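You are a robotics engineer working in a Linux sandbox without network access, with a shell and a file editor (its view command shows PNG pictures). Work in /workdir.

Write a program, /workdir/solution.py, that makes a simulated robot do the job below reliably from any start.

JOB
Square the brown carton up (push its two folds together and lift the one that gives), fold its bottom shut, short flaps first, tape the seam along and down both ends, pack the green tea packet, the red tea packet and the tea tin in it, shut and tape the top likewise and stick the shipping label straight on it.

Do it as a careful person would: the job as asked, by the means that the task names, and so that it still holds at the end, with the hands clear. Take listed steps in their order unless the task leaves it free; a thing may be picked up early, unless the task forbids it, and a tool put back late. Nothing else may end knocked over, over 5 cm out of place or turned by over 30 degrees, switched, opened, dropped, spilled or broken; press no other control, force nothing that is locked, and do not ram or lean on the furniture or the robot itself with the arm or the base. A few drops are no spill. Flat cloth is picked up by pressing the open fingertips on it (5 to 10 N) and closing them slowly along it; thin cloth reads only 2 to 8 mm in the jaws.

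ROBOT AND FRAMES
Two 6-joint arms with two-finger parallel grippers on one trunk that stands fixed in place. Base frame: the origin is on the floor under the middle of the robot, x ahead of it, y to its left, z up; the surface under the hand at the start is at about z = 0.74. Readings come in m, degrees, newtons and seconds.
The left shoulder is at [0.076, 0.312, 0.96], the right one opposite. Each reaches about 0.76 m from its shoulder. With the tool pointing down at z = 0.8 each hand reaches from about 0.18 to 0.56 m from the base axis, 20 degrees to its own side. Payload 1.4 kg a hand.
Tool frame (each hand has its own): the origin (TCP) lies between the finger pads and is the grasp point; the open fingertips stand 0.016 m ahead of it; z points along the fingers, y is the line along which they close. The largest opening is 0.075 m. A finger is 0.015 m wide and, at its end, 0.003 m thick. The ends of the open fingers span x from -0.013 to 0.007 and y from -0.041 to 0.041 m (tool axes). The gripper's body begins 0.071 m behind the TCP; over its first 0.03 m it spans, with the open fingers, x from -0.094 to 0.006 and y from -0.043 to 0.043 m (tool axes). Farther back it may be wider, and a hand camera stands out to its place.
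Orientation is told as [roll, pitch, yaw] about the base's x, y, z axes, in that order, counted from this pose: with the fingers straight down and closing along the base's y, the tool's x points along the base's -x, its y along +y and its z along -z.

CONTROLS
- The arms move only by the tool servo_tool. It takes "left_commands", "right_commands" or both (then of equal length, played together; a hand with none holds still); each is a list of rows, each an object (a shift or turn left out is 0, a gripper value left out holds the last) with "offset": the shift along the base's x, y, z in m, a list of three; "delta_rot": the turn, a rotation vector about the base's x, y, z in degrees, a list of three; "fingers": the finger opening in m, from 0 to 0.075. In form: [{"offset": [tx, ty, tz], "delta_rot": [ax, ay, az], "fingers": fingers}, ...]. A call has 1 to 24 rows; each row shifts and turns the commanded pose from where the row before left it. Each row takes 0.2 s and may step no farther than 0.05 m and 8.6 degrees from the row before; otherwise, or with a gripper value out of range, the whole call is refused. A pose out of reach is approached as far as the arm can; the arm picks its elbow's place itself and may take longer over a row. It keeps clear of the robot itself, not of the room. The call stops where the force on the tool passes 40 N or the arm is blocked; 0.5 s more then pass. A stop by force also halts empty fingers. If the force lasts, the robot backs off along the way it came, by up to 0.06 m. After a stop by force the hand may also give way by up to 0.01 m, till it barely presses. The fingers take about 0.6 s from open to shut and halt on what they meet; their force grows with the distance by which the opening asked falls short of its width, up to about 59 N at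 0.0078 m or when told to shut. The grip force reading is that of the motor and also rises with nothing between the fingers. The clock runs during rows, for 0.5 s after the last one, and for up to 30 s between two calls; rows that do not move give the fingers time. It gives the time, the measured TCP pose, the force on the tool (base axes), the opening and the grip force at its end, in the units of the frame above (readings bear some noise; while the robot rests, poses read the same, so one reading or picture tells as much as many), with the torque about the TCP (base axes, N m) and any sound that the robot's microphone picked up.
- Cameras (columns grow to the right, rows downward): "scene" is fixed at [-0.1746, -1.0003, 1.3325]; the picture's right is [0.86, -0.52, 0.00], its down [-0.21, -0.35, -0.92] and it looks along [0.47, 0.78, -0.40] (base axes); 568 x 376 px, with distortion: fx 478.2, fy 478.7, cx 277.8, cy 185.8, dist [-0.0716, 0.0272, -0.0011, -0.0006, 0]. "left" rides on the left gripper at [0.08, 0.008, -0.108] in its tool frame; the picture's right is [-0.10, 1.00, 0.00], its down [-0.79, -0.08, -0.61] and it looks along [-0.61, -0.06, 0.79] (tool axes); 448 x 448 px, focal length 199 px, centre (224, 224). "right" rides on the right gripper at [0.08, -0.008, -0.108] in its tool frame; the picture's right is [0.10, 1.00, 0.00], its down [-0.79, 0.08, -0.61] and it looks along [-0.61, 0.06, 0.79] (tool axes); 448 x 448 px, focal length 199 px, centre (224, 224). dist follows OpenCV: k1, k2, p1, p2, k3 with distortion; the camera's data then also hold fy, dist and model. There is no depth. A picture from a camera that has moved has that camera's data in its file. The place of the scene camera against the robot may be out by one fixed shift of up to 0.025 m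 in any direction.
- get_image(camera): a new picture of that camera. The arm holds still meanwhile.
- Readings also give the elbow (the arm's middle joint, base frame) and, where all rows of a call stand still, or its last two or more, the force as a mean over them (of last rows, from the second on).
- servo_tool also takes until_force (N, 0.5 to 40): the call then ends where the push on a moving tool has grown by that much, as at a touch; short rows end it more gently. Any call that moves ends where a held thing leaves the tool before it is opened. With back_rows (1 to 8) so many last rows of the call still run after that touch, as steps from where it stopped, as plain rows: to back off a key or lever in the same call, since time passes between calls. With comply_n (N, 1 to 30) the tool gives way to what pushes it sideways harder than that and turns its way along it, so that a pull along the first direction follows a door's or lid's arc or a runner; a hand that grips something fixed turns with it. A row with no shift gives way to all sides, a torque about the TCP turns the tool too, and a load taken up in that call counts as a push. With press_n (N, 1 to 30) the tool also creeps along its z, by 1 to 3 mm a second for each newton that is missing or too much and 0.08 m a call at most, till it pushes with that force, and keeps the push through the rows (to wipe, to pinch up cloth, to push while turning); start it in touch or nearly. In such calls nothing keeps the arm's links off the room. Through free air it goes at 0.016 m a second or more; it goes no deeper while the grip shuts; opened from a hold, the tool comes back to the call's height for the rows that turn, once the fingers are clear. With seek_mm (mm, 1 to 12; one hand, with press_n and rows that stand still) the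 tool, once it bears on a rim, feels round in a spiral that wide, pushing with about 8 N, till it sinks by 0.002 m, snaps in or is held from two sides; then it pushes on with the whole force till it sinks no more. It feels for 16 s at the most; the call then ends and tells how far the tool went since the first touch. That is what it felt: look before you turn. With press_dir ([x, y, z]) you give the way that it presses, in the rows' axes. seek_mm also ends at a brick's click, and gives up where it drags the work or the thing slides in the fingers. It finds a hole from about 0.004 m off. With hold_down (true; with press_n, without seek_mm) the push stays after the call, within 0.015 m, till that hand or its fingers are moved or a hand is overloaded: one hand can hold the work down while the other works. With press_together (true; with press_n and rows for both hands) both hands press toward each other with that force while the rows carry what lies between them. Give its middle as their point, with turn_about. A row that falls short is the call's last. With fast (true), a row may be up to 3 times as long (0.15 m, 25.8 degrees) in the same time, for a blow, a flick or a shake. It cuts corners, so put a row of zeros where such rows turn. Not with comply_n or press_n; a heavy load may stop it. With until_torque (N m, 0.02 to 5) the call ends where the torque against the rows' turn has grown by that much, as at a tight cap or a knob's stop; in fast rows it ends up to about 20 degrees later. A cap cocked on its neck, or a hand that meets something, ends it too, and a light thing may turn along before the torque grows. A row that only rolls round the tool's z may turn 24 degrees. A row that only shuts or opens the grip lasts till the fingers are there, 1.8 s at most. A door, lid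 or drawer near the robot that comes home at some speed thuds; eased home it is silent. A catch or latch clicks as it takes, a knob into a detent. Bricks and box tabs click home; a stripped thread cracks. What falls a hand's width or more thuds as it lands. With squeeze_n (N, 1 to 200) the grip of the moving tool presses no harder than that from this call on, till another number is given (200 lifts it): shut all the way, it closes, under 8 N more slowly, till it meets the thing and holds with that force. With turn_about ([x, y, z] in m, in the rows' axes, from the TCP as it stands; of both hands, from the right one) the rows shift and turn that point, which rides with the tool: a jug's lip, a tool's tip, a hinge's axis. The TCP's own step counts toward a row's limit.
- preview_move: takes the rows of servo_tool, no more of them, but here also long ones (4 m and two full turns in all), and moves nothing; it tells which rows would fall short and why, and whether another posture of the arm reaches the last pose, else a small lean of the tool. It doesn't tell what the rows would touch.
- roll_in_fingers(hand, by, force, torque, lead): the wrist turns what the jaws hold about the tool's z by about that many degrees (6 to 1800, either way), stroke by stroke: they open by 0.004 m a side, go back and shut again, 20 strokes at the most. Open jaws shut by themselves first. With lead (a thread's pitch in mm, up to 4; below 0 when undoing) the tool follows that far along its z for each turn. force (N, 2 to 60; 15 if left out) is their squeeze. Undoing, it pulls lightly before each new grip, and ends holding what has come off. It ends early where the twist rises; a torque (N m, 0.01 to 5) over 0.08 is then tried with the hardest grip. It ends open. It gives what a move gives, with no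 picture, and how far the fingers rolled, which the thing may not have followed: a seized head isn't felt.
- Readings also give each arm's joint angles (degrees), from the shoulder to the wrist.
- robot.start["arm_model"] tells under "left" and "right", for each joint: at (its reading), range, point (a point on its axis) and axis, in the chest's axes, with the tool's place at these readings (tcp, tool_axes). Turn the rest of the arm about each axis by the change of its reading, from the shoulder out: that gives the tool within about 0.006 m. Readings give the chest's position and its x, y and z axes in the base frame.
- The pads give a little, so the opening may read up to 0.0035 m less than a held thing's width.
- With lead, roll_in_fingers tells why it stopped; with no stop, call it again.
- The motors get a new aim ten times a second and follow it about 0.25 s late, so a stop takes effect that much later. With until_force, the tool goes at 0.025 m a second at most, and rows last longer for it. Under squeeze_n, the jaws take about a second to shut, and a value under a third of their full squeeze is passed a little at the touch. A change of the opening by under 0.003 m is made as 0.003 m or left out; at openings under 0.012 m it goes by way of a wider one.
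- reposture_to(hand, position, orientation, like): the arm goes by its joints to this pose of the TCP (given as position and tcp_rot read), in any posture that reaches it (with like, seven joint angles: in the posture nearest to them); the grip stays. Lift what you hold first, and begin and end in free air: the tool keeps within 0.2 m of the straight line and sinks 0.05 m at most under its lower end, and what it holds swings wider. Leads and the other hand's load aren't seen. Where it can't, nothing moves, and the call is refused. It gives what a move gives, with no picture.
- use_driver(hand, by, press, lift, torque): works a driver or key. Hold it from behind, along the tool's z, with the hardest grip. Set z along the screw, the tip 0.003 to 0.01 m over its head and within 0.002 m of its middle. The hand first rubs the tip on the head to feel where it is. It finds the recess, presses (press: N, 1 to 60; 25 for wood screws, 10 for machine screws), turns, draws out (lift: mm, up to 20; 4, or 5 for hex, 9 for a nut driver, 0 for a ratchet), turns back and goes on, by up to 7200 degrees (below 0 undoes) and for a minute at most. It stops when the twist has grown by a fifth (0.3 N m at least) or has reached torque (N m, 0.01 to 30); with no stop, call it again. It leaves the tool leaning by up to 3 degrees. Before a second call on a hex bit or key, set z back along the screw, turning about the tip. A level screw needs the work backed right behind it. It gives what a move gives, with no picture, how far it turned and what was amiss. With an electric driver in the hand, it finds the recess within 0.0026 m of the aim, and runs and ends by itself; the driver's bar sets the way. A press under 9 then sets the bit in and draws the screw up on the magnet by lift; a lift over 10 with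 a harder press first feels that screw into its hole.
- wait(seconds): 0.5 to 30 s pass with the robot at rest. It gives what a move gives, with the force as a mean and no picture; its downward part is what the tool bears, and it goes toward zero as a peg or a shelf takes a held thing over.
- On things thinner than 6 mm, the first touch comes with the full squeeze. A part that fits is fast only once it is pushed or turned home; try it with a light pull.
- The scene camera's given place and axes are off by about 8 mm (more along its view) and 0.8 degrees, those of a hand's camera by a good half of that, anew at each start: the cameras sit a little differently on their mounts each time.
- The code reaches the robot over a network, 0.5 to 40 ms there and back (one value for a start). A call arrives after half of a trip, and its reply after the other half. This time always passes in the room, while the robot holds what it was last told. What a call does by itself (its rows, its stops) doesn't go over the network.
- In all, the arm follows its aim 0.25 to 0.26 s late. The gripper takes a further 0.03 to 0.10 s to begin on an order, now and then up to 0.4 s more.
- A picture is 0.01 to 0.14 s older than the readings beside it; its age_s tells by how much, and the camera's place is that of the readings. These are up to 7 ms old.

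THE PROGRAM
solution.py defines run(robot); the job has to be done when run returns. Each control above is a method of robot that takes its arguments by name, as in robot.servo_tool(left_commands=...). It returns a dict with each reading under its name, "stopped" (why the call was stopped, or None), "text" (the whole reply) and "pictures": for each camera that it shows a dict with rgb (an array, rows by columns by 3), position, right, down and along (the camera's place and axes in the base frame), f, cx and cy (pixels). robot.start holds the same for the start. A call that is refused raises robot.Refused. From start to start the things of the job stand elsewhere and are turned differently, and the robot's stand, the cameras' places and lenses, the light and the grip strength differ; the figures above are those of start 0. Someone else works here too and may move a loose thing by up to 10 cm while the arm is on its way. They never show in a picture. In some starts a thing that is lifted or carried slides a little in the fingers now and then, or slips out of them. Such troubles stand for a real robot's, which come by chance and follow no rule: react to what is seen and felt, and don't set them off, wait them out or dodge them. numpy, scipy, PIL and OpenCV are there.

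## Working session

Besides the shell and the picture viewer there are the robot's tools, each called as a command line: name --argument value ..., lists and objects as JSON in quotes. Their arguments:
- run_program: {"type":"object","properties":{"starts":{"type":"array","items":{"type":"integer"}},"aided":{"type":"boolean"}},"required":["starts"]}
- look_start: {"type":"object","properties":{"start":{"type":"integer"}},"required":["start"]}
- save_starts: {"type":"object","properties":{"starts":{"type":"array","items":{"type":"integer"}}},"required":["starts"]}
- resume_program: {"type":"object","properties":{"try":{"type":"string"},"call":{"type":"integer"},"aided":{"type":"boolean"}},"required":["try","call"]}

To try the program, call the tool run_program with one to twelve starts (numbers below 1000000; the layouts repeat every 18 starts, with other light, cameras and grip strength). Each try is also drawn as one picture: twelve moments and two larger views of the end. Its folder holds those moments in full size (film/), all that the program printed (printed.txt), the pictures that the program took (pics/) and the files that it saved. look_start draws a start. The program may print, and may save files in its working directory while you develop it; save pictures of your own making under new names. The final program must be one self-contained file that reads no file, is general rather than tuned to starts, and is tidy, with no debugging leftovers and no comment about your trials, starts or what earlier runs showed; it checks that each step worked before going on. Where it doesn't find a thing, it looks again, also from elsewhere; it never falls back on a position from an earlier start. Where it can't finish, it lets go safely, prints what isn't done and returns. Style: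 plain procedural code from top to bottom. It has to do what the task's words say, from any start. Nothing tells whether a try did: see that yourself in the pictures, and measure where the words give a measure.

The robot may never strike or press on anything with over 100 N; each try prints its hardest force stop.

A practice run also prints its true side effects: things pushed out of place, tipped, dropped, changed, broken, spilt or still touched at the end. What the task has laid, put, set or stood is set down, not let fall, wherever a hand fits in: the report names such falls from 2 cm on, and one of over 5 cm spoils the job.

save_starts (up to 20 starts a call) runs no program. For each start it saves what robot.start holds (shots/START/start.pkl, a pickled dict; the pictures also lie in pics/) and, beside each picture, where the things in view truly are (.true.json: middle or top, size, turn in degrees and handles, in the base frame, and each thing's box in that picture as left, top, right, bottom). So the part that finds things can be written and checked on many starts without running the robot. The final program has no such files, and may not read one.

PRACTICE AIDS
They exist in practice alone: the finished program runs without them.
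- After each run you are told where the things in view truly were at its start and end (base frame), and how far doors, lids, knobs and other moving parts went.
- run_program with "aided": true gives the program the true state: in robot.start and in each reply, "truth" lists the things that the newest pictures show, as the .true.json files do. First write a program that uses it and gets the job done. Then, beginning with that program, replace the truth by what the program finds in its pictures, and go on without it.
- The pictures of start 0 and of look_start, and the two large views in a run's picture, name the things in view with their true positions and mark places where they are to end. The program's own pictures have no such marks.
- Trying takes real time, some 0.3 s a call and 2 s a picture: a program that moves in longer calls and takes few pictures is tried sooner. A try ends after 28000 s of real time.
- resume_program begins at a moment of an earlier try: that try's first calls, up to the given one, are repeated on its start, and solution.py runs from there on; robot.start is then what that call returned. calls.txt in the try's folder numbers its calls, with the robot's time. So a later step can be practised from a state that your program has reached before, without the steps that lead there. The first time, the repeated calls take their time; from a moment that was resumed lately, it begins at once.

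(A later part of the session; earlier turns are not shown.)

```bash
cd /workdir; ls runs | tail -30; grep -nE "=== step|PRINT|FAILED|STOP|SHORT|look (carton|label|feeder)|end" runs/076_start81/notes.txt | cut -c1-230 | awk 'NR>20' | tail -75
```

```text
070_start38
071_start38
072_start54
072_start55
072_start56
072_start57
072_start58
072_start59
072_start60
072_start61
072_start62
072_start63
072_start67
072_start70
074_start63
075_start45
075_start63
076_start74
076_start76
076_start77
076_start81
076_start82
076_start83
076_start84
076_start85
076_start86
076_start87
076_start88
076_start89
077_start0
21:[236 415s]   look carton 0.9 slr 0.57 (432 -232 865) r180 p0 y94.0 w87.6 [51 -3 90 90|0 0 0 0] TRUE (422 -232 866) r180 p0 y94.1 w87.4 [53 -1 89 85|-1 nan nan 0] cpu1
22:[236 415s] PRINT Could not fold the long bottom flaps: a flap stands up again.
23:[241 418s]   look carton 0.9 slr 0.62 (433 -231 865) r180 p0 y94.0 w86.9 [51 -2 90 90|0 0 0 0] TRUE (422 -232 866) r180 p0 y94.1 w87.4 [53 -1 89 85|-1 nan nan 0] cpu1
24:[245 421s]   look carton 0.8 slr 0.63 (433 -231 865) r180 p0 y93.9 w86.6 [51 -2 90 90|0 0 0 0] TRUE (422 -232 866) r180 p0 y94.1 w87.4 [53 -1 89 85|-1 nan nan 0] cpu1
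25:[251 433s]   look carton 0.6 slr 0.58 (433 -231 865) r180 p0 y94.1 w87.2 [51 -2 90 90|0 0 0 0] TRUE (422 -232 866) r180 p0 y94.1 w87.4 [53 -1 89 85|-1 2 nan 0] cpu1
26:[290 488s]   look carton 0.9 slr 0.53 (434 -228 865) r180 p0 y95.7 w89.0 [51 52 88 88|0 0 0 0] TRUE (423 -230 866) r180 p0 y96.2 w89.9 [53 53 87 87|2 nan nan 0] cpu1
27:[291 491s] === step 6 tape the bottom
28:[295 492s]   look carton 0.9 slr 0.56 (434 -229 865) r180 p0 y95.7 w89.0 [51 52 88 88|0 0 0 0] TRUE (423 -230 866) r180 p0 y96.2 w89.9 [53 53 87 87|2 nan nan 0] cpu1
29:[301 500s]   look carton 0.7 slr 0.54 (433 -230 865) r180 p0 y96.0 w89.7 [51 52 88 88|0 0 0 0] TRUE (423 -230 866) r180 p-0 y96.2 w89.9 [53 53 87 87|2 nan -0 0] cpu1
30:[317 516s]   look carton 0.6 slr 0.52 (428 -235 865) r180 p0 y122.4 w90.0 [51 52 88 88|0 0 0 0] TRUE (417 -235 866) r180 p-0 y121.9 w89.9 [53 53 87 87|1 nan -0 0] cpu1
36:[366 580s]   look carton 0.9 slr 0.58 (428 -234 865) r180 p0 y121.8 w89.9 [51 52 88 88|0 0 0 0] TRUE (417 -235 866) r180 p-0 y121.9 w89.9 [53 53 87 87|1 nan -0 nan] cpu1
53:[429 671s]   look carton 0.5 slr 0.46 (431 -236 865) r180 p0 y123.3 w89.7 [90 90 90 90|0 0 0 0] TRUE (420 -236 866) r180 p-0 y123.0 w89.8 [90 90 90 90|1 nan -0 0] cpu1
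57:[430 673s] === step 7 turn the carton upright
58:[434 674s]   look carton 0.5 slr 0.46 (431 -235 865) r180 p0 y123.4 w89.7 [90 90 90 90|0 0 0 0] TRUE (420 -236 866) r180 p-0 y123.0 w89.8 [90 90 90 90|1 nan -0 0] cpu1
59:[441 689s]   look carton 0.6 slr 0.46 (432 -236 865) r180 p0 y123.8 w89.2 [90 90 90 90|0 0 0 0] TRUE (420 -236 866) r180 p0 y123.0 w89.8 [90 90 90 90|1 nan -0 0] cpu1
60:[459 714s]   look carton 0.7 slr 0.49 (424 -283 818) r270 p0 y97.8 w89.6 [90 90 90 90|0 0 0 0] TRUE (414 -284 818) r270 p0 y97.8 w89.8 [nan 90 90 90|1 nan -0 1] cpu1
61:[465 719s]   look carton 0.7 slr 0.54 (422 -284 818) r270 p0 y98.0 w89.7 [90 90 90 90|0 0 0 0] TRUE (414 -284 818) r270 p0 y97.8 w89.8 [90 nan 90 90|1 1 -0 1] cpu1
62:[483 741s]   look carton 0.6 slr 0.52 (419 -284 792) r0 p0 y97.8 w90.6 [90 90 90 90|0 0 0 0] TRUE (409 -285 792) r-0 p-0 y97.9 w89.8 [nan nan 90 90|1 1 -0 1] cpu1
63:[487 743s]   look carton 0.6 slr 0.55 (418 -285 792) r0 p0 y97.8 w90.3 [90 90 90 90|0 0 0 0] TRUE (409 -285 792) r-0 p-0 y97.9 w89.8 [nan nan 90 90|1 1 -0 1] cpu1
64:[488 745s] === step 8 pack the green tea packet
65:[492 746s]   look carton 0.6 slr 0.52 (419 -284 792) r0 p0 y97.7 w90.7 [90 90 90 90|0 0 0 0] TRUE (409 -285 792) r-0 p-0 y97.9 w89.8 [nan nan 90 90|1 1 -0 1] cpu1
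68:[507 760s] PRINT Could not pack the green tea packet: something is in the left hand's way.
69:[512 764s]   look carton 0.9 sr 0.55 (419 -284 792) r0 p0 y97.7 w90.0 [90 90 90 90|0 0 0 0] TRUE (409 -285 792) r-0 p-0 y97.9 w89.8 [nan nan nan nan|1 1 -0 1] cpu0
75:[533 783s] PRINT Could not pack the green tea packet: something is in the left hand's way.
76:[538 787s]   look carton 0.7 sr 0.58 (419 -284 792) r0 p0 y97.2 w89.8 [90 90 90 90|0 0 0 0] TRUE (409 -285 792) r-0 p-0 y97.9 w89.8 [nan nan nan nan|1 1 -0 1] cpu0
82:[585 850s]   look carton 1.1 sr 0.58 (420 -289 792) r0 p0 y97.3 w90.3 [90 90 90 90|0 0 0 0] TRUE (410 -291 792) r-0 p-0 y97.6 w89.8 [90 90 90 nan|1 1 2 1] cpu0
86:[609 874s] === step 9 pack the red tea packet
87:[612 875s]   look carton 0.8 sr 0.59 (420 -288 792) r0 p0 y97.1 w90.1 [90 90 90 90|0 0 0 0] TRUE (410 -290 792) r-0 p-0 y97.4 w89.8 [90 90 90 nan|1 1 -1 1] cpu0
93:[663 940s]   look carton 0.9 sr 0.61 (420 -289 792) r0 p0 y97.1 w90.4 [90 90 90 90|0 0 0 0] TRUE (410 -290 792) r-0 p0 y97.4 w89.8 [90 90 nan 90|1 1 1 1] cpu0
96:[684 961s] === step 10 pack the tea tin
97:[687 962s]   look carton 0.8 sr 0.60 (421 -288 792) r0 p0 y97.4 w90.7 [90 90 90 90|0 0 0 0] TRUE (410 -290 792) r0 p0 y97.4 w89.8 [nan 90 nan 90|1 1 1 -1] cpu0
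103:[735 1030s]   look carton 0.8 sr 0.58 (420 -289 792) r0 p0 y97.2 w90.5 [90 90 90 90|0 0 0 0] TRUE (410 -290 792) r0 p0 y97.4 w89.8 [nan 90 nan 90|1 1 1 -1] cpu1
106:[755 1051s] === step 11 fold the short top flaps
107:[762 1067s]   look carton 1.0 slr 0.59 (417 -291 792) r0 p0 y96.8 w89.6 [90 90 90 90|0 0 0 0] TRUE (408 -291 792) r0 p-0 y97.0 w89.8 [nan 90 nan nan|1 -1 1 -1] cpu1
108:[783 1101s]   look carton 0.7 slr 0.59 (419 -290 792) r0 p0 y96.7 w89.8 [90 90 90 90|0 0 79 78] TRUE (408 -291 792) r0 p-0 y97.1 w89.8 [nan 90 nan nan|1 -1 80 79] cpu1
109:[784 1103s] === step 12 fold the long top flaps
110:[790 1117s]   look carton 0.6 slr 0.63 (419 -290 792) r0 p0 y96.9 w90.0 [90 90 90 90|0 0 79 78] TRUE (408 -291 792) r-0 p-0 y97.1 w89.8 [90 90 90 90|1 -1 80 79] cpu1
111:[834 1175s]   look carton 0.9 slr 0.59 (419 -288 792) r0 p0 y97.1 w89.9 [90 90 90 90|51 51 88 88] TRUE (408 -290 792) r0 p-0 y97.5 w89.8 [nan nan nan nan|53 53 87 87] cpu1
112:[835 1177s] === step 13 tape the top
113:[839 1178s]   look carton 0.9 slr 0.60 (420 -288 792) r0 p0 y97.0 w89.9 [90 90 90 90|51 51 88 88] TRUE (408 -290 792) r0 p-0 y97.5 w89.8 [nan nan nan nan|53 53 87 87] cpu1
114:[845 1185s]   look carton 0.6 slr 0.54 (420 -288 792) r0 p0 y97.0 w90.1 [90 90 90 90|51 51 88 88] TRUE (408 -290 792) r-0 p-0 y97.5 w89.8 [nan nan 90 nan|53 53 87 87] cpu1
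115:[861 1200s]   look carton 0.6 slr 0.57 (426 -234 792) r0 p0 y121.7 w89.2 [90 90 90 90|51 51 88 88] TRUE (413 -237 792) r-0 p-0 y121.8 w89.8 [nan nan nan nan|53 53 87 87] cpu1
118:[888 1243s]   look carton 0.9 slr 0.62 (426 -234 792) r0 p0 y121.5 w89.8 [90 90 90 90|51 51 88 88] TRUE (413 -237 792) r-0 p-0 y121.8 w89.8 [nan nan nan nan|53 53 87 87] cpu1
136:[952 1337s]   look carton 0.7 slr 0.38 (455 -128 792) r0 p0 y141.9 w89.8 [90 90 90 90|90 90 90 90] TRUE (444 -129 797) r-2 p-1 y142.4 w89.8 [nan nan nan nan|90 90 90 90] cpu1
140:[953 1338s] === step 14 lay the tape gun as it was
144:[977 1365s] === step 15 stick the label on
145:[980 1366s]   look feeder 2.0 sl 0.66 (461 59 749) r0 p0 y171.4 TRUE (449 60 823) y82.0 t0 cpu0
147:[986 1377s]   look feeder 1.6 slr 0.36 (466 65 746) r0 p0 y179.7 TRUE (449 60 823) y82.0 t0 cpu1
149:[991 1382s]   look feeder 1.5 slr 0.30 (470 65 744) r0 p0 y181.2 TRUE (449 60 823) y82.0 t0 cpu1
150:[1001 1397s] PRINT Could not stick the label on: the right hand cannot reach.
151:[1010 1410s]   look carton 0.6 slr 0.38 (423 -128 792) r0 p0 y148.5 w89.4 [90 90 90 90|90 90 90 90] TRUE (414 -128 797) r-2 p-1 y148.9 w89.8 [90 nan nan nan|90 90 90 90] cpu1
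152:[1016 1415s]   look carton 0.7 slr 0.35 (424 -128 792) r0 p0 y148.2 w90.2 [90 90 90 90|90 90 90 90] TRUE (414 -128 797) r-2 p-1 y148.9 w89.8 [nan nan nan nan|90 90 90 nan] cpu1
154:[1051 1468s]   look label 0.8 sr 0.60 (423 -97 850) r0 p0 y140.5 TRUE (412 -99 851) y51.0 t3 cpu0
155:[1051 1468s] PRINT Could not stick the label on: the label is not straight on the carton.
156:[1058 1473s]   look feeder inf slr 0.25 (459 61 747) r0 p0 y171.5 TRUE (412 -99 851) y51.0 t3 cpu1
157:[1061 1476s]   look feeder inf slrl 0.22 (447 65 747) r0 p0 y172.7 TRUE (412 -99 851) y51.0 t3 cpu0
158:[1064 1480s]   look feeder inf slrlr 0.18 (433 -54 742) r0 p0 y161.1 TRUE (412 -99 851) y51.0 t3 cpu1
159:[1064 1480s] PRINT Could not stick the label on: the feeder was not found.
160:[1064 1480s] FAILED
161:[1065 1480s] end (414 -128 797) r-2 p-1 y149.0 w89.8 [nan nan nan nan|90 90 90 nan]
```

```bash
cd /workdir; cat src/7_fold.py
```

```text
# ---------------------------------------------------------------- turning and folding the carton

def pinching(state, hold, gap, push, lean, rise=0):
    """The shut fingertips of both hands are at the same point of the two short walls."""
    axes, moment = axes_of(state), dict(carton=state)
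    for hand, side in SIDES.items():
        point = state[:3] + axes @ (hold + side * np.array([LENGTH / 2 + CARD / 2 + gap, -0.003, 0])) + rise * Z
        moment[hand] = Aim(point, turn(lean * axes[:, 0]) @ pointing(90, state[YAW] - 90 - side * 35, 0), -side * push * axes[:, 0], 0)
    return moment


def carrying(goal, hold, push):
    """The moments of taking the carton to a new state.

    Held off its middle, it swings most of a quarter turn; rolling the hands to and fro then leaves it level."""
    start = S.things["carton"].copy()
    goal = np.r_[goal[:WALLS], start[WALLS:]]
    shares = np.linspace(0, 1, 7)[1:]
    states = [resting("carton", start + share * (goal - start)) for share in shares]
    first, last = (state[:3] + axes_of(state) @ hold for state in (start, goal))
    swings = goal[ROLL] != start[ROLL]
    top = np.r_[last[:2], max(state[2] + (axes_of(state) @ hold)[2] for state in states) + (0.015 if swings else 0.003)]
    moments = [pinching(start, hold, 0.05, 0, 45, 0.1)] + [pinching(start, hold, *touch, 35) for touch in ((0.018, 0), (0, 0.5), (0, push))]
    for share, state in zip(shares, states):
        state[:3] = first + share * (top - first) - axes_of(state) @ hold
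        moments.append(pinching(state, hold, 0, push, 35))
    moments += [pinching(states[-1], hold, 0, push, lean) for lean in (80, 60, 65) if swings]
    lean = 65 if swings else 35
    return moments + [pinching(goal, hold, 0, push, lean, 0.005 * swings), pinching(goal, hold, 0.025, 0, lean, 0.005 * swings),
                      pinching(goal, hold, 0.055, 0, 45, 0.08)]


def carry(goal, hold, push):
    _, beside, touch, pinch, *way, down, loose, away = approach(lambda: carrying(goal, hold, push), dict.fromkeys(SIDES, ANY_WAY))
    move(beside)
    settle(*SIDES)
    for moments in filter(None, ([touch], [pinch], way[:2], way[2:4], way[4:6], way[6:7], way[7:])):
        move(*moments, step=0.008)
        trim(SIDES, 0.6, axes_of(S.things["carton"])[:, 0])
    move(down, step=0.006)
    move(loose, step=0.008)
    move(away)


def turn_over(roll, place, yaw):
    """Tumbles the carton away from the robot, quarter by quarter, till it has this roll."""
    for _ in range(6):
        state = S.things["carton"]
        latest = np.ceil(state[ROLL] / 90) * 90
        look("carton", [placed(state, state[YAW], angle) for angle in (latest, latest - 90)])
        state, across = S.things["carton"], carton_axes()[2]
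        if state[ROLL] == roll:
            return bring(place, yaw)
        if state[ROLL] == 90 and state[WALLS] < 72:
            square_up()
            continue
        hold = -0.035 * across if state[ROLL] % 180 else -0.05 * across - 0.011 * Z
        carry(placed(place, yaw, state[ROLL] + 90), hold @ axes_of(state), 5)
    raise Trouble("the carton does not turn over")


def astride(state, rise, opening=None):
    """Each hand's fingers reach down on both sides of a short bottom flap."""
    moment = dict(carton=state)
    for hand, flap in zip(SIDES, solids_of("carton", state)[7::3]):
        moment[hand] = Aim(flap.centre + (0.02 + rise) * Z, pointing(45, heading(flap.axes[:, 0]), 0), 0 * Z, opening)
    return moment


def straighten():
    """Takes the skewed standing carton by two flaps and bends it the other way, so that it springs back to square."""
    def plan():
        state, walls = S.things["carton"].copy(), S.things["carton"][WALLS]
        bent = [skewed(angle, 0.5) for angle in np.linspace(walls, walls + (90 - walls) / SET, 5)[1:]]
        return ([astride(state, rise, 0.04) for rise in (0.075, 0.04, 0)] + [astride(state, 0, 0) for state in bent]
                + [astride(skewed(90, 0.5), 0), astride(skewed(90, 0.5), 0.07, 0.03)])

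    _, near, down, *bending, square, away = approach(plan, dict.fromkeys(SIDES, [8 * Y]))
    move(near)
    settle(*SIDES)
    move(down, step=0.01)
    play({hand: [S.joints[hand]] * 6 for hand in SIDES}, dict.fromkeys(SIDES, [0] * 6))
    for moment in bending + bending[-1:] * 2:
        move(moment, step=0.008)
        trim(SIDES, 0.6)
    wait(15)
    S.bias = {hand: 0.3 * bias for hand, bias in S.bias.items()}
    move(square, step=0.008)
    play({hand: [S.joints[hand]] * 4 for hand in SIDES}, dict.fromkeys(SIDES, [0.03] * 4))
    move(away, step=0.015)


def bring(place, yaw):
    """Shifts the standing carton to a place and a turn, unless it is there."""
    for _ in range(6):
        look("carton")
        state = S.things["carton"]
        if abs(state[WALLS] - 90) > 6 and state[BOTTOM[:2]].max() < 15:
            straighten()
        elif np.any(np.abs(state[[0, 1, YAW]] - [*place[:2], yaw]) > [0.018, 0.018, 6]):
            carry(placed(place, yaw), 0.02 * Z @ axes_of(state), 4 if state[ROLL] == 180 else 6)
        else:
            return
    raise Trouble("the carton does not go to its place")


def upper_flaps():
    """The near and the far long flap, then the short ones."""
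    return BOTTOM if S.things["carton"][ROLL] == 180 else TOP[[1, 0, 2, 3]]


def with_flaps(flaps, angle):
    state = S.things["carton"].copy()
    state[flaps] = angle
    return state


def fold(plan, leeway, bearing=None):
    """Folds flaps by a plan, holds them at the deepest and lets them rise again.

    Gives False, with the hands clear, where a flap did not follow."""
    _, beside, *moments = approach(plan, leeway)
    deepest = np.argmax([moment["carton"][upper_flaps()].sum() for moment in moments])
    move(beside)
    settle(*SIDES)
    for moment in moments[:deepest + 1] + [moments[deepest]] * 2:
        move(moment, step=0.012)
        if max(map(lag, SIDES)) > 0.022:
            back_off()
            return False
        for hand in SIDES:
            trim([hand], 0.6, bearing if moment[hand].force.any() else None)
    wait(15)
    S.bias = {hand: 0.5 * bias for hand, bias in S.bias.items()}
    move(*moments[deepest + 1:], step=0.012)
    return True


def check_flaps(folded, flaps, expected, least):
    look("carton", [with_flaps(flaps, expected * folded)], flaps)
    if not folded or S.things["carton"][flaps].min() < least:
        raise Trouble("a flap stands up again")


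def on_short_flaps(angle, reach, gap=0, push=0):
    """Each hand's shut fingertips are on one of the upper short flaps."""
    centre, along, _ = carton_axes()
    moment = dict(carton=with_flaps(upper_flaps()[2:], angle))
    for hand, side in SIDES.items():
        out, normal = side * along, swing(side * along, Z, angle)
        point = centre + SHORT_HINGE * Z + LENGTH / 2 * out + reach * swing(Z, -out, angle) + (0.0045 + gap) * normal
        moment[hand] = Aim(point, turn(-20 * along) @ pointing(32, heading(-out), -side * 10), -push * normal, 0)
    return moment


def fold_short_flaps():
    """Folds the short flaps on into the carton, so that they spring back to nearly level."""
    def plan():
        stages = ([(0, 0.075, 0.05), (0, 0.058, 0.015)] + [(angle, 0.056, 0, min(1 + angle / 12, 4.5)) for angle in range(0, 129, 16)]
                  + [(110, 0.05, 0, 2), (90, 0.05), (70, 0.05), (60, 0.05, 0.02), (0, 0.11, 0.02)])
        return [on_short_flaps(*stage) for stage in stages]

    if S.attempt:
        bring(S.spot, 90)
    check_flaps(fold(plan, dict.fromkeys(SIDES, [15 * X, 6 * Y, 30 * Z])), upper_flaps()[2:], 80, 65)


def spanning(ahead, rise, push=0):
    """Each finger of the open right hand is on a short flap, or both are on the near long flap."""
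    centre, along, across = carton_axes()
    return Aim(centre + ahead * across + (SHORT_HINGE + rise) * Z, leaning(along, 0, 18, 0), -push * Z, OPEN)


def on_edge(hand, angle, rise=0, back=0):
    """The side of the shut fingers bears down on a long flap's edge, so that the carton keeps its stand.

    Drawn back, their tips are on the flap's face, out of the other flap's way."""
    (centre, along, across), side = carton_axes(), SIDES[hand]
    edge = centre + LONG_HINGE * Z + side * (0.078 * along - (WIDTH + CARD) / 2 * across) + (FLAP - back) * swing(Z, side * across, angle)
    force = np.interp(angle, [0, 15, 35], [1, 2, 0]) * side * across - (np.interp(angle, [25, 66], [9, 5.5]) + 70 * back) * Z
    axes = pointing(76 + 4 * side, heading(across) - 40 * side, 0)
    return Aim(edge + rise * Z + axes @ [-0.008, 0, 0.016 * (back == 0)], axes, force * (rise == 0), 0)


def fold_long_flaps():
    """Folds the near long flap while the right hand keeps the short ones down, which would block it; then the far one.

    In between, the right hand holds the near flap while the left one steps back from its edge."""
    def moment(near, far, short, left, right):
        return dict(left=left, right=right, carton=with_flaps(upper_flaps(), [near, far, short, short]))

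    def angles(first):
        return np.linspace(first, 91, int(91 - first) // 10 + 2)

    def plan():
        near, far = S.things["carton"][upper_flaps()[:2]]
        ahead, holding, stepped_back = 0.022 * (far < 15), spanning(-0.022, 0.005, 8), on_edge("left", 91, 0, 0.02)
        above = spanning(ahead, 0.12)
        down = spanning(ahead, -0.005, 3) if far < 15 else above
        change = ([(on_edge("left", 91), right) for right in (spanning(ahead, 0.025 if far < 15 else 0.1), spanning(-0.022, 0.025), holding)]
                  + [(left, holding) for left in (on_edge("left", 91, 0.017), on_edge("left", 91, 0.017, 0.02), stepped_back)]
                  + [(stepped_back, right) for right in (spanning(-0.022, 0.12), on_edge("right", far, 0.04), on_edge("right", far, 0.005))])
        return ([moment(near, far, 80, on_edge("left", near, 0.04), above),
                 moment(near, far, 80, on_edge("left", near, 0.012), spanning(ahead, 0.035) if far < 15 else above),
                 moment(near, far, 90, on_edge("left", near, 0.003), down)]
                + [moment(angle, far, 90, on_edge("left", angle), down) for angle in angles(near)]
                + [moment(91, far, 90, *hands) for hands in change]
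                + [moment(91, angle, 90, stepped_back, on_edge("right", angle)) for angle in angles(far)]
                + [moment(angle, angle, 88, on_edge("left", angle, rise, 0.02), on_edge("right", angle, rise))
                   for angle, rise in ((70, 0.003), (53, 0.008), (53, 0.05))])

    if S.attempt:
        look("carton", flaps=upper_flaps()[:2])
        bring(S.spot, 90)
    check_flaps(fold(plan, dict.fromkeys(SIDES, [12 * X, 3 * Y]), Z), upper_flaps()[:2], 53, 45)
    S.things["carton"][upper_flaps()[2:]] = 88
```

```bash
cd /workdir; awk -F'[][ ]' '$2>=888 && $2<=952' runs/076_start81/log.txt | cut -c1-250
```

```text
[888] pic right
[888 1243s] ##   look carton 0.9 slr 0.62 (426 -234 792) r0 p0 y121.5 w89.8 [90 90 90 90|51 51 88 88] TRUE (413 -237 792) r-0 p-0 y121.8 w89.8 [nan nan nan nan|53 53 87 87] cpu1
[888 1243s] ##   grip tape gun [182.  31.  70.] (509 -405 889) r85 p62 y-64.4 TRUE (491 -386 1038) y-65.0 t87 h[ 466. -336. 1115.]
[889 1245s] seal/tape_seam/move l e=[-6  8  2]/2 F=[1 1 1] g75 (413 -237 792) r-0 p-0 y121.8 w89.8 [nan nan nan nan|53 53 87 87] (491 -386 1038) y-65.0 t87 h[ 466. -336. 1115.]
[890 1246s] seal/tape_seam/settle/move l e=[ 1 -1  2]/1 F=[-4  5  0] g75 (413 -237 792) r-0 p-0 y121.8 w89.8 [nan nan nan nan|53 53 87 87] (491 -386 1038) y-65.0 t87 h[ 466. -336. 1115.]
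[891 1247s] seal/tape_seam/settle/move l e=[ 1 -2  2]/1 F=[-4  5  1] g75 (413 -237 792) r-0 p-0 y121.8 w89.8 [nan nan nan nan|53 53 87 87] (491 -386 1038) y-65.0 t87 h[ 466. -336. 1115.]
[892 1247s] seal/tape_seam/settle/move l e=[ 1 -1  0]/0 F=[-3  4  0] g75 (413 -237 792) r-0 p-0 y121.8 w89.8 [nan nan nan nan|53 53 87 87] (491 -386 1038) y-65.0 t87 h[ 466. -336. 1115.]
[893 1248s] seal/tape_seam/move l e=[-1 -1  0]/0 F=[1 0 5] g75 (413 -237 792) r-0 p-0 y121.8 w89.8 [nan nan nan nan|67 70 88 88] (491 -385 1038) y-65.0 t87 h[ 466. -336. 1115.]
[894 1249s] seal/tape_seam/move l e=[ 6 -5  5]/2 F=[-1  1 12] g75 (413 -237 792) r-0 p-0 y121.8 w89.8 [nan nan nan nan|86 88 90 90] (491 -385 1038) y-65.0 t87 h[ 466. -335. 1115.]
[895 1251s] seal/tape_seam/move l e=[ 2 -2  0]/1 F=[-2  2 16] g75 (413 -237 792) r-0 p-0 y121.8 w89.8 [nan nan nan nan|90 90 90 90] (491 -385 1038) y-65.0 t87 h[ 466. -335. 1115.]
[896 1253s] seal/tape_seam/move r e=[-21   4  -9]/4 F=[ 4 -3 -5] g22 (413 -237 792) r-0 p-0 y121.8 w89.8 [nan nan nan nan|90 90 90 90] (501 -397 926) y-151.0 t87 h[ 496. -380. 1019.]
[897 1254s] seal/tape_seam/settle/move r e=[-6  0 -3]/1 F=[ 2 -1 -5] g22 (413 -237 792) r-0 p-0 y121.8 w89.8 [nan nan nan nan|90 90 90 90] (509 -398 934) y-91.0 t89 h[ 500. -380. 1027.]
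[898 1255s] seal/tape_seam/settle/move r e=[2 0 1]/0 F=[ 5 -3 -4] g22 (413 -237 792) r-0 p-0 y121.8 w89.8 [nan nan nan nan|90 90 90 90] (514 -397 938) y-53.0 t90 h[ 502. -379. 1031.]
[899 1255s] seal/tape_seam/settle/move r e=[1 1 1]/0 F=[ 5 -3 -4] g22 (413 -237 792) r-0 p-0 y121.8 w89.8 [nan nan nan nan|90 90 90 90] (513 -396 939) y-51.0 t90 h[ 501. -378. 1031.]
[900 1257s] seal/tape_seam/roll_tape/move r e=[7 0 3]/2 F=[ 5 -5 -5] g22 (412 -237 792) r-0 p-0 y121.8 w89.8 [nan nan nan nan|90 90 90 90] (501 -373 942) y-42.0 t91 h[ 487. -354. 1035.]
[901 1258s] ##   HEARD rip
[901 1258s] seal/tape_seam/roll_tape/move r e=[5 3 3]/1 F=[ 4 -5 -4] g22 (412 -237 792) r-0 p-0 y121.8 w89.8 [nan nan nan nan|90 90 90 90] (501 -373 942) y-42.0 t91 h[ 487. -355. 1035.]
[902 1259s] ##   HEARD rip
[902 1259s] seal/tape_seam/roll_tape/move r e=[3 3 1]/1 F=[ 4 -4 -7] g22 (412 -237 792) r-0 p-0 y121.8 w89.8 [nan nan nan nan|90 90 90 90] (499 -374 960) y-48.0 t91 h[ 486. -356. 1052.]
[903 1260s] ##   HEARD rip
[903 1260s] seal/tape_seam/roll_tape/move r e=[ 0 -1 -1]/1 F=[ 2 -3 -7] g22 (412 -237 792) r-0 p-0 y121.8 w89.8 [nan nan nan nan|90 90 90 90] (498 -376 977) y-65.0 t90 h[ 487. -357. 1070.]
[904 1261s] seal/tape_seam/roll_tape/move r e=[-2  4  1]/1 F=[ 2 -2 -5] g22 (412 -237 792) r-0 p-0 y121.8 w89.8 [nan nan nan nan|90 90 90 90] (493 -365 996) y-57.0 t90 h[ 479. -343. 1087.]
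[905 1262s] seal/tape_seam/roll_tape/move r e=[-3 -8 -3]/2 F=[-4  2 -6] g22 (412 -237 792) r-0 p-0 y121.8 w89.8 [nan nan nan nan|90 90 90 90] (494 -373 1000) y-73.0 t89 h[ 482. -351. 1092.]
[906 1263s] seal/tape_seam/roll_tape/move r e=[  0 -11  -7]/2 F=[ 3 -3 -1] g22 (412 -237 792) r-0 p-0 y121.8 w89.8 [nan nan nan nan|90 90 90 90] (485 -361 998) y-66.0 t89 h[ 471. -335. 1089.]
[907 1264s] ##   HEARD rip
[907 1264s] seal/tape_seam/roll_tape/move r e=[ 4  5 -4]/1 F=[ 4 -1  4] g22 (412 -237 792) r-0 p-0 y121.8 w89.8 [nan nan nan nan|90 90 90 90] (465 -313 1006) y-52.0 t91 h[ 443. -282. 1093.]
[908 1266s] ##   HEARD rip
[908 1266s] seal/tape_seam/roll_tape/move r e=[ 0  1 -4]/0 F=[ 3 -1  3] g22 (412 -237 792) r-0 p-0 y121.8 w89.8 [nan nan nan nan|90 90 90 90] (447 -291 1006) y-57.0 t90 h[ 426. -258. 1093.]
[909 1267s] ##   HEARD rip
[909 1267s] seal/tape_seam/roll_tape/move r e=[ 1  0 -4]/0 F=[ 3 -2  4] g22 (412 -237 792) r-0 p-0 y121.8 w89.8 [nan nan nan nan|90 90 90 90] (433 -265 1006) y-57.0 t90 h[ 412. -232. 1092.]
[910 1269s] seal/tape_seam/move l e=[-4  6 -2]/2 F=[ 4 -5  0] g0 (412 -237 792) r-0 p-0 y121.8 w89.8 [nan nan nan nan|90 90 90 90] (433 -265 1006) y-57.0 t90 h[ 412. -232. 1093.]
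[911 1275s] seal/tape_seam/travel/follow l e=[-2  4  5]/0 F=[-8  4  0] g0 (412 -237 792) r-0 p-0 y121.8 w89.8 [nan nan nan nan|90 90 90 90] (433 -265 1006) y-58.0 t90 h[ 412. -232. 1093.]
[912 1276s] seal/tape_seam/move l e=[-3  4  6]/1 F=[0 0 1] g0 (412 -237 792) r-0 p-0 y121.8 w89.8 [nan nan nan nan|90 90 90 90] (433 -265 1006) y-58.0 t90 h[ 412. -232. 1093.]
[913 1277s] seal/tape_seam/settle/move l e=[-1  1  0]/0 F=[-7  4  1] g0 (412 -237 792) r-0 p-0 y121.8 w89.8 [nan nan nan nan|90 90 90 90] (433 -265 1006) y-58.0 t90 h[ 412. -232. 1093.]
[914 1278s] seal/tape_seam/move l e=[ 0  3 -1]/1 F=[-4  5 17] g0 (412 -237 792) r-0 p-0 y121.8 w89.8 [nan nan nan nan|90 90 90 90] (433 -265 1006) y-58.0 t90 h[ 412. -232. 1093.]
[915 1280s] ##   HEARD rip
[915 1280s] seal/tape_seam/roll_tape/move r e=[ 0 13 -4]/2 F=[1 0 5] g22 (412 -237 792) r-0 p-0 y121.8 w89.8 [nan nan nan nan|90 90 90 90] (402 -208 1006) y-54.0 t91 h[ 373. -167. 1087.]
[916 1281s] ##   HEARD rip
[916 1281s] seal/tape_seam/roll_tape/move r e=[ 2  3 -3]/1 F=[1 1 5] g22 (412 -237 792) r-0 p-0 y121.8 w89.8 [nan nan nan nan|90 90 90 90] (374 -167 1002) y-57.0 t90 h[ 338. -112. 1071.]
[917 1283s] ##   HEARD rip
[917 1283s] seal/tape_seam/roll_tape/move r e=[-1 -2 -3]/0 F=[ 0 -1  3] g22 (412 -237 792) r-0 p-0 y121.8 w89.8 [nan nan nan nan|90 90 90 90] (344 -124 993) y-59.0 t89 h[ 304.  -58. 1048.]
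[918 1284s] ##   HEARD rip
[918 1284s] seal/tape_seam/roll_tape/move r e=[-1 -5 -2]/0 F=[ 0 -4  2] g22 (412 -237 792) r-0 p-0 y121.8 w89.8 [nan nan nan nan|90 90 90 90] (325 -95 987) y-59.0 t89 h[ 282.  -25. 1034.]
[919 1285s] seal/tape_seam/roll_tape/move r e=[ -5  13 -13]/3 F=[-1 -4 -4] g22 (412 -237 792) r-0 p-0 y121.8 w89.8 [nan nan nan nan|90 90 90 90] (313 -68 975) y-57.0 t89 h[ 269.    1. 1023.]
[920 1286s] seal/tape_seam/roll_tape/move r e=[ 2  4 -7]/1 F=[-1  0 -2] g22 (412 -237 792) r-0 p-0 y121.8 w89.8 [nan nan nan nan|90 90 90 90] (310 -58 969) y-57.0 t89 h[ 263.   14. 1011.]
[921 1287s] seal/tape_seam/roll_over_edge/move r e=[ 1 -1 -5]/0 F=[ 0  0 -2] g22 (412 -237 792) r-0 p-0 y121.8 w89.8 [nan nan nan nan|90 90 90 90] (307 -57 956) y-58.0 t89 h[261.  16. 997.]
[922 1288s] seal/tape_seam/roll_tape/move r e=[ 1 -4 -5]/1 F=[-2  3 -3] g22 (412 -237 792) r-0 p-0 y121.8 w89.8 [nan nan nan nan|90 90 90 90] (306 -61 952) y-58.0 t89 h[261.  12. 993.]
[923 1289s] ##   HEARD rip
[923 1289s] seal/tape_seam/roll_tape/move r e=[ 3 -5  2]/1 F=[-4  3 -2] g22 (412 -237 792) r-0 p-0 y121.8 w89.8 [nan nan nan nan|90 90 90 90] (307 -60 949) y-58.0 t89 h[261.  12. 989.]
[924 1290s] seal/tape_seam/roll_tape/move r e=[ 3 -2 -2]/0 F=[-3  4 -2] g22 (413 -237 792) r-0 p-0 y121.8 w89.8 [nan nan nan nan|90 90 90 90] (306 -57 929) y-58.0 t89 h[259.  16. 968.]
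[925 1291s] ##   HEARD rip
[925 1291s] seal/tape_seam/roll_tape/move r e=[ 3 -2  1]/1 F=[-1  3 -3] g22 (413 -237 792) r-0 p-0 y121.8 w89.8 [nan nan nan nan|90 90 90 90] (305 -54 920) y-58.0 t89 h[258.  20. 956.]
[926 1291s] seal/tape_seam/roll_tape/move r e=[ 2 -2  1]/1 F=[-2  2 -1] g22 (413 -237 792) r-0 p-0 y121.8 w89.8 [nan nan nan nan|90 90 90 90] (305 -54 913) y-58.0 t89 h[258.  20. 949.]
[927 1292s] seal/tape_seam/roll_tape/move r e=[ 2 -4  2]/1 F=[-2  7 -6] g22 (413 -237 792) r-0 p-0 y121.8 w89.8 [nan nan nan nan|90 90 90 90] (312 -71 926) y-58.0 t90 h[269.  -1. 974.]
[928 1294s] ##   HEARD snap
[928 1294s] seal/tape_seam/roll_tape/move r e=[ 2 -4  1]/0 F=[-2  7 -4] g22 (413 -238 792) r-0 p-0 y121.9 w89.8 [nan nan nan nan|90 90 90 90] (323 -86 934) y-58.0 t89 h[283. -23. 993.]
[929 1299s] seal/tape_seam/move r e=[-3 -6 -5]/1 F=[ 0  0 -7] g22 (413 -238 792) r0 p-0 y122.0 w89.8 [nan nan nan nan|90 90 90 90] (304 -58 1043) y-61.0 t88 h[ 273.   -4. 1115.]
[930 1300s] seal/tape_seam/move l e=[ 3  2 -9]/2 F=[ 1 -1 -4] g0 (413 -234 802) r-0 p-5 y122.3 w89.8 [nan nan nan nan|90 90 90 90] (304 -59 1043) y-61.0 t87 h[ 273.   -5. 1115.]
[931 1301s] seal/tape_seam/withdraw/move l e=[ 6  2 -9]/2 F=[ 8 -4 -2] g0 (424 -173 819) r-0 p-16 y122.6 w89.8 [nan nan nan nan|90 90 90 90] (304 -59 1043) y-61.0 t88 h[ 273.   -5. 1115.]
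[932 1306s] seal/tape_seam/park/follow l e=[-3  6  4]/1 F=[0 0 2] g0 (450 -106 839) r0 p-33 y134.5 w89.8 [nan nan nan nan|90 90 90 90] (304 -59 1044) y-61.0 t88 h[ 272.   -5. 1116.]
[933 1312s] al/set_down/approach/travel/follow r e=[-148  594   16]/112 F=[-7 -1 -7] g22 (444 -129 797) r-2 p-1 y142.4 w89.8 [nan nan nan nan|90 90 90 90] (538 -156 945) y110.0 t51 h[ 574. -215. 1010.]
[934 1317s] al/set_down/approach/travel/follow r e=[ -6   0 -16]/3 F=[-4  4 -4] g22 ? (517 -610 853) y19.0 t3 h[ 434. -657.  858.]
[935 1318s] al/set_down/approach/travel/follow r e=[ -7  -2 -16]/3 F=[-1  1 -3] g22 ? (516 -610 853) y19.0 t3 h[ 433. -657.  858.]
[936 1319s] seal/set_down/approach/look/wait ? (515 -611 853) y19.0 t3 h[ 433. -657.  858.]
[937] pic scene
[938] pic right
[938 1319s] ##   look gun board 2.4 sr 0.87 (541 -604 740) r0 p0 y6.6 TRUE ? cpu0
[938 1319s] ##   grip tape gun [176.  27.  72.] (675 -607 848) r-0 p3 y22.2 TRUE (515 -611 853) y19.0 t3 h[ 433. -657.  858.]
[939 1321s] seal/set_down/move r e=[ -8  -1 -15]/3 F=[ 0  0 -3] g22 (443 -129 797) r-2 p-1 y142.3 w89.8 [nan nan nan nan|nan nan nan nan] (519 -609 800) y17.0 t3 h[ 435. -653.  804.]
[940 1322s] seal/set_down/settle/move r e=[ -4  -1 -12]/2 F=[ 3 -5 -6] g22 (443 -129 797) r-2 p-1 y142.3 w89.8 [nan nan nan nan|nan nan nan nan] (522 -608 797) y17.0 t1 h[ 437. -651.  799.]
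[941 1322s] seal/set_down/settle/move r e=[ 0 -1 -2]/0 F=[ 5 -7 -7] g22 (443 -129 797) r-2 p-1 y142.3 w89.8 [nan nan nan nan|nan nan nan nan] (526 -608 803) y17.0 t0 h[ 441. -651.  803.]
[942 1323s] seal/set_down/settle/move r e=[ 1 -1 -1]/0 F=[ 0 -1 -7] g22 (443 -129 797) r-2 p-1 y142.3 w89.8 [nan nan nan nan|nan nan nan nan] (526 -608 804) y17.0 t0 h[ 442. -651.  803.]
[943 1324s] seal/set_down/creep/move r e=[ 2 -1  7]/0 F=[-1  0 -2] g22 (443 -129 797) r-2 p-1 y142.3 w89.8 [nan nan nan nan|nan nan nan nan] (528 -608 798) y17.0 t1 h[ 444. -652.  797.]
[944 1325s] seal/set_down/creep/move r e=[-4 -1 -2]/1 F=[ 0  0 -1] g22 (443 -129 797) r-2 p-1 y142.3 w89.8 [nan nan nan nan|nan nan nan nan] (524 -607 779) y17.0 t1 h[ 439. -650.  780.]
[945 1327s] seal/set_down/let_go/grip r e=[-1 -2  2]/1 F=[-4  4  2] g56 (443 -129 797) r-2 p-1 y142.3 w89.8 [nan nan nan nan|nan nan nan nan]
[945 1327s] ##   let go at (688 -607 778) r0 p0 y20.5
[946 1328s] seal/set_down/move r e=[12  2 29]/5 F=[ 1  0 -1] g56 ?
[947 1331s] seal/check_seam/face/travel/follow r e=[-1 -1  2]/1 F=[ 4 -2  1] g56 (444 -129 797) r-2 p-1 y142.4 w89.8 [nan nan nan nan|90 90 90 90]
[948 1336s] seal/check_seam/face/travel/follow l e=[-2  4  4]/1 F=[0 0 1] g0 (444 -129 797) r-2 p-1 y142.4 w89.8 [nan nan nan nan|90 90 90 90]
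[949 1337s] seal/check_seam/look/wait (444 -129 797) r-2 p-1 y142.4 w89.8 [nan nan nan nan|90 90 90 90]
[950] pic scene
[951] pic left
[952] pic right
[952 1337s] ##   look carton 0.7 slr 0.38 (455 -128 792) r0 p0 y141.9 w89.8 [90 90 90 90|90 90 90 90] TRUE (444 -129 797) r-2 p-1 y142.4 w89.8 [nan nan nan nan|90 90 90 90] cpu1
[952 1337s] ##   taped 1.00
[952 1337s] ##   taped 1.00
[952 1337s] ##   taped 1.00
```

```bash
cd /workdir; ls runs/076_start81 | grep -v "^look\|^state" ; ls runs/076_start81/film; ls runs/076_start81/pics | tail -30; sed -n 925,935p runs/076_start81/calls.txt | cut -c1-300
```

```text
calls.txt
film
film.png
log.txt
notes.txt
pics
printed.txt
solution.py
00_0s.png
01_235s.png
02_653s.png
03_766s.png
04_884s.png
05_993s.png
06_1117s.png
07_1200s.png
08_1337s.png
09_1377s.png
10_1473s.png
11_1481s.png
897_left.json
897_left.png
901_scene.json
901_scene.png
902_left.json
902_left.png
903_right.json
903_right.png
919_scene.json
919_scene.png
920_left.json
920_left.png
921_right.json
921_right.png
971_scene.json
971_scene.png
972_right.json
972_right.png
984_scene.json
984_scene.png
985_left.json
985_left.png
986_right.json
986_right.png
991_scene.json
991_scene.png
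992_left.json
992_left.png
993_right.json
993_right.png
925 1290.7 s servo_tool
926 1291.4 s servo_tool
927 1292.5 s servo_tool
928 1293.9 s servo_tool
929 1298.8 s servo_tool
930 1300.1 s servo_tool
931 1301.2 s servo_tool
932 1306.3 s servo_tool
933 1311.8 s servo_tool
934 1317.1 s servo_tool
935 1318.0 s servo_tool
```

```bash
cd /workdir; ls runs/076_start81/pics | sort -n | awk -F_ '$1>=880 && $1<=1000' | grep png | tr '\n' ' '; cat dev/mont.py
```

```text
892_scene.png 893_left.png 894_right.png 896_scene.png 897_left.png 901_scene.png 902_left.png 903_right.png 919_scene.png 920_left.png 921_right.png 971_scene.png 972_right.png 984_scene.png 985_left.png 986_right.png 991_scene.png 992_left.png 993_right.png import sys,cv2,glob,numpy as np,os
# mont.py run pattern [cols] [scale] [x0 y0 x1 y1] ; pattern may be comma list of indexes
run=sorted(glob.glob(f'/workdir/runs/{sys.argv[1]}*'))[-1]
fs=[]
for pat in sys.argv[2].split(','):
    fs+=sorted(glob.glob(f'{run}/{pat}' if '/' in pat or pat.endswith('g') else f'{run}/pics/{pat}*.png'))
cols=int(sys.argv[3]) if len(sys.argv)>3 else 3
sc=float(sys.argv[4]) if len(sys.argv)>4 else 1
ims=[]
for f in fs:
    im=cv2.imread(f)
    if len(sys.argv)>5:
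        x0,y0,x1,y1=map(int,sys.argv[5:9]); im=im[y0:y1,x0:x1]
    im=cv2.resize(im,None,fx=sc,fy=sc,interpolation=cv2.INTER_CUBIC if sc>1 else cv2.INTER_AREA)
    cv2.putText(im,os.path.basename(f)[:-4],(3,14),0,0.5,(0,255,255),1)
    ims.append(im)
H=max(i.shape[0] for i in ims);W=max(i.shape[1] for i in ims)
rows=(len(ims)+cols-1)//cols
M=np.zeros((rows*H,cols*W,3),np.uint8)
for k,i in enumerate(ims): M[k//cols*H:k//cols*H+i.shape[0],k%cols*W:k%cols*W+i.shape[1]]=i
cv2.imwrite('/workdir/pics/a.png',M); print(len(ims),M.shape)
```

```bash
cd /workdir; python dev/mont.py 076_start81 '919,920,921,984,985,986' 3 1
```

```text
6 (896, 1704, 3)
```

View /workdir/pics/a.png

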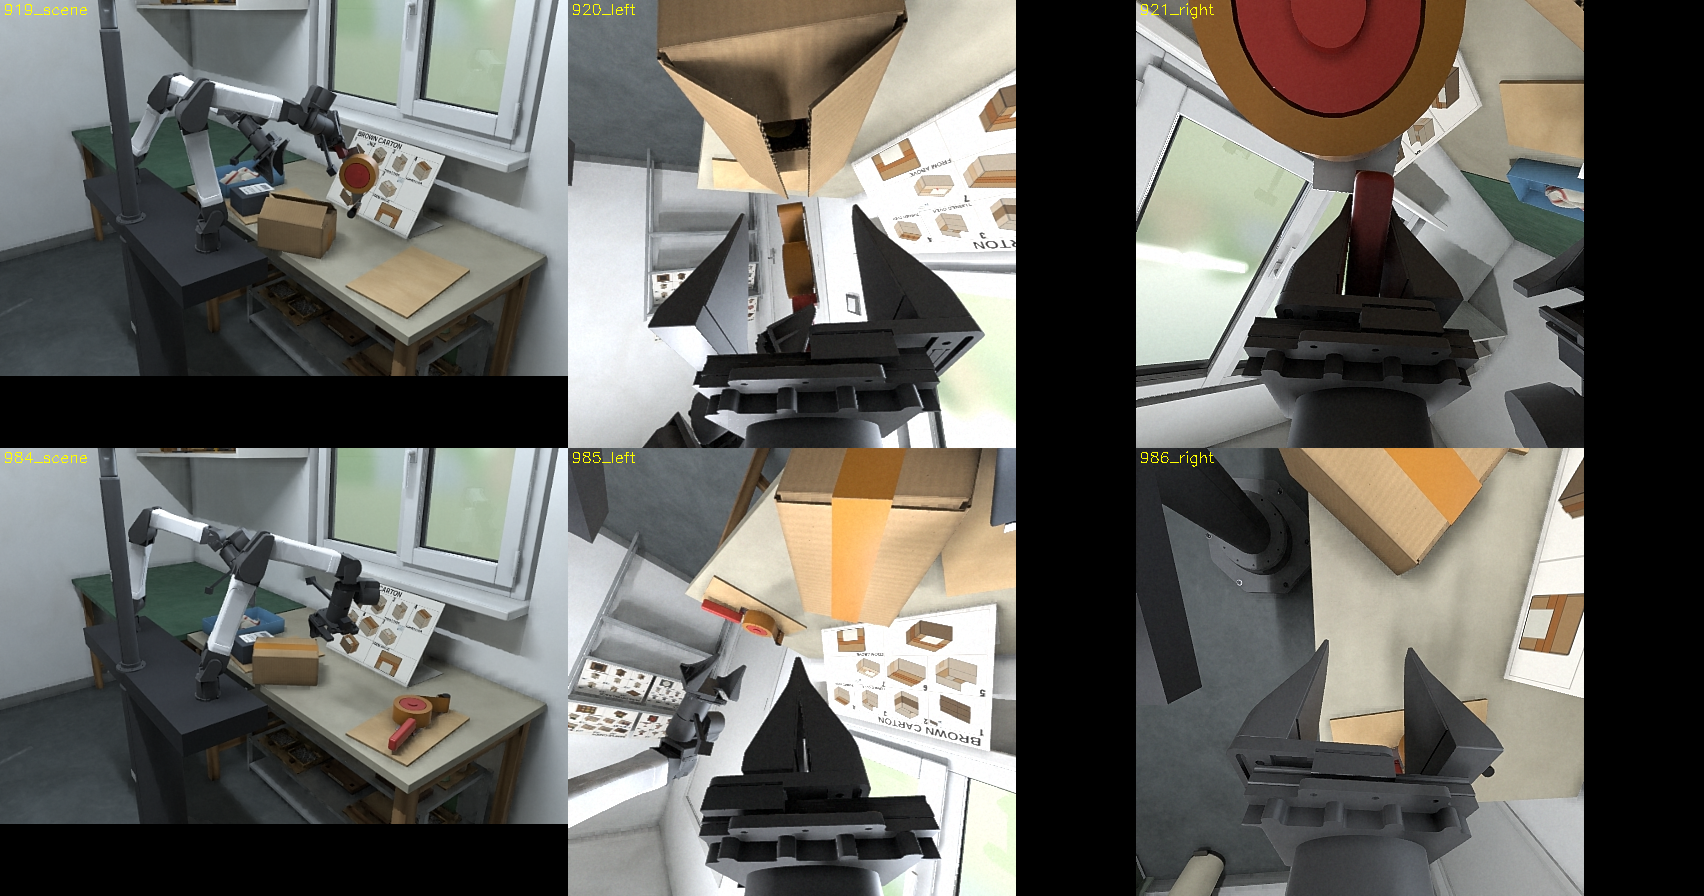

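```bash
cd /workdir; for r in runs/076_start*; do echo $r; python - "$r" <<'E'
import sys,re
L=open(sys.argv[1]+'/log.txt').read().split('\n')
for i,l in enumerate(L):
    if 'tape_seam/withdraw' in l:
        j=i
        while 'travel/follow l' not in L[j]: j-=1
        k=j
        while ' l e=' in L[k+1] or '##' in L[k+1] and 'HEARD' not in L[k+1]: k+=1
        f=lambda s: re.sub(r' w8.*| w9.*','',s[s.find(' l e='):]) if ' l e=' in s else s[:60]
        print('  P',f(L[k])); print('  U',f(L[i-1]),'|',f(L[i]).split('g0')[-1])
E
done
```

```text
runs/076_start74
  P  l e=[-1  0  2]/2 F=[-3  7 18] g0 (417 -206 866) r180 p0 y122.7
  U  l e=[ 2 -1 -2]/0 F=[ 1 -1 -2] g0 (422 -211 866) r180 p0 y124.3 |  (422 -211 866) r180 p0 y124.3
  P  l e=[0 0 0]/2 F=[-2  2 19] g0 (416 -209 792) r-0 p0 y120.8
  U  l e=[-1  1 -2]/1 F=[ 3 -2 -2] g0 (416 -210 792) r0 p0 y121.0 |  (416 -210 792) r0 p0 y121.0
runs/076_start76
runs/076_start77
  P  l e=[1 1 0]/1 F=[-2  5 17] g0 (421 -209 866) r180 p-0 y124.2
  U  l e=[ 1  2 -1]/0 F=[ 4 -3 -1] g0 (422 -211 866) r180 p-0 y124.6 |  (422 -211 866) r180 p-0 y124.6
runs/076_start81
  P  l e=[ 0  1 -1]/1 F=[-2  5 18] g0 (417 -234 866) r180 p-0 y122.4
  U  l e=[ 3  0 -5]/1 F=[ 4 -2  0] g0 (420 -236 866) r180 p-0 y123.0 |  (420 -236 866) r180 p-0 y123.0
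  P  l e=[ 0  3 -1]/1 F=[-4  5 17] g0 (412 -237 792) r-0 p-0 y121.8
  U  l e=[ 3  2 -9]/2 F=[ 1 -1 -4] g0 (413 -234 802) r-0 p-5 y122.3 |  (424 -173 819) r-0 p-16 y122.6
runs/076_start82
  P  l e=[0 1 0]/1 F=[ 2  4 18] g0 (424 -234 866) r180 p0 y122.2
  U  l e=[4 0 3]/2 F=[-6  4 -1] g0 (431 -239 866) r180 p0 y123.3 |  (431 -239 866) r180 p-0 y123.3
  P  l e=[ 0  3 -2]/1 F=[ 0  4 18] g0 (429 -234 792) r0 p0 y123.7
  U  l e=[ 3  3 -9]/1 F=[ 5 -2 -3] g0 (430 -230 801) r0 p-5 y125.2 |  (429 -168 822) r-0 p-18 y125.6
runs/076_start83
  P  l e=[-2  2  0]/1 F=[ 0  5 18] g0 (439 -236 866) r180 p-0 y121.6
  U  l e=[2 0 0]/0 F=[-4  4 -2] g0 (447 -242 866) r180 p-0 y124.6 |  (447 -242 866) r180 p-0 y124.6
runs/076_start84
  P  l e=[ 1  1 -1]/1 F=[-3  5 16] g0 (427 -237 866) r180 p-0 y121.2
  U  l e=[ 3 -2  3]/1 F=[-7  4 -2] g0 (434 -242 866) r180 p-0 y123.7 |  (434 -242 866) r180 p-0 y123.8
  P  l e=[-2  2 -3]/1 F=[-3  4 17] g0 (426 -238 792) r0 p0 y120.2
  U  l e=[ 0  2 -4]/1 F=[ 1  0 -2] g0 (427 -239 792) r0 p-0 y120.3 |  (427 -239 792) r0 p-0 y120.3
runs/076_start85
  P  l e=[ 0  1 -1]/1 F=[ 1  3 18] g0 (378 -232 866) r180 p-0 y121.7
  U  l e=[ 1  0 -3]/1 F=[ 1  0 -2] g0 (381 -234 866) r180 p-0 y122.2 |  (381 -234 866) r180 p-0 y122.2
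runs/076_start86
  P  l e=[-2  2  1]/1 F=[-5  6 17] g0 (438 -230 866) r180 p0 y121.4
  U  l e=[1 1 3]/1 F=[-7  4 -1] g0 (441 -233 866) r180 p0 y122.9 |  (441 -233 866) r180 p0 y122.9
  P  l e=[-1  3  0]/1 F=[ 2  3 17] g0 (438 -234 792) r0 p0 y121.3
  U  l e=[3 0 1]/1 F=[-2  1 -2] g0 (439 -235 792) r0 p-0 y121.5 |  (439 -235 792) r0 p-0 y121.5
runs/076_start87
  P  l e=[-1  2  0]/1 F=[ 2  2 14] g0 (424 -230 866) r180 p-0 y121.2
  U  l e=[4 0 6]/2 F=[-6  3  0] g0 (436 -237 866) r180 p-0 y125.6 |  (436 -237 866) r180 p-0 y125.6
  P  l e=[ 1  1 -3]/1 F=[-4  5 16] g0 (427 -231 792) r0 p0 y120.8
  U  l e=[ 1  0 -5]/0 F=[-1 -1 -2] g0 (427 -232 792) r0 p0 y120.9 |  (427 -232 792) r0 p0 y120.9
runs/076_start88
  P  l e=[ 0  2 -1]/1 F=[ 3  1 16] g0 (420 -216 866) r180 p0 y124.0
  U  l e=[3 0 6]/1 F=[-7  5  0] g0 (422 -217 866) r180 p0 y124.2 |  (422 -217 866) r180 p0 y124.2
  P  l e=[-1  4 -2]/1 F=[ 0  2 14] g0 (423 -225 792) r-0 p0 y121.8
  U  l e=[1 0 1]/1 F=[ 0  0 -2] g0 (425 -227 792) r0 p0 y122.0 |  (425 -227 792) r0 p0 y122.0
runs/076_start89
  P  l e=[ 0  1 -1]/1 F=[ 0  5 18] g0 (420 -223 866) r180 p-0 y123.2
  U  l e=[ 3 -1 -4]/1 F=[-1  0 -2] g0 (422 -226 866) r180 p-0 y123.8 |  (422 -226 866) r180 p-0 y123.8
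  P  l e=[-1  3 -2]/1 F=[ 2  5 18] g0 (420 -223 792) r-0 p0 y122.2
  U  l e=[ 2  0 -4]/0 F=[ 2 -1 -4] g0 (422 -227 792) r-0 p-0 y122.8 |  (422 -227 792) r-0 p-0 y122.8
```

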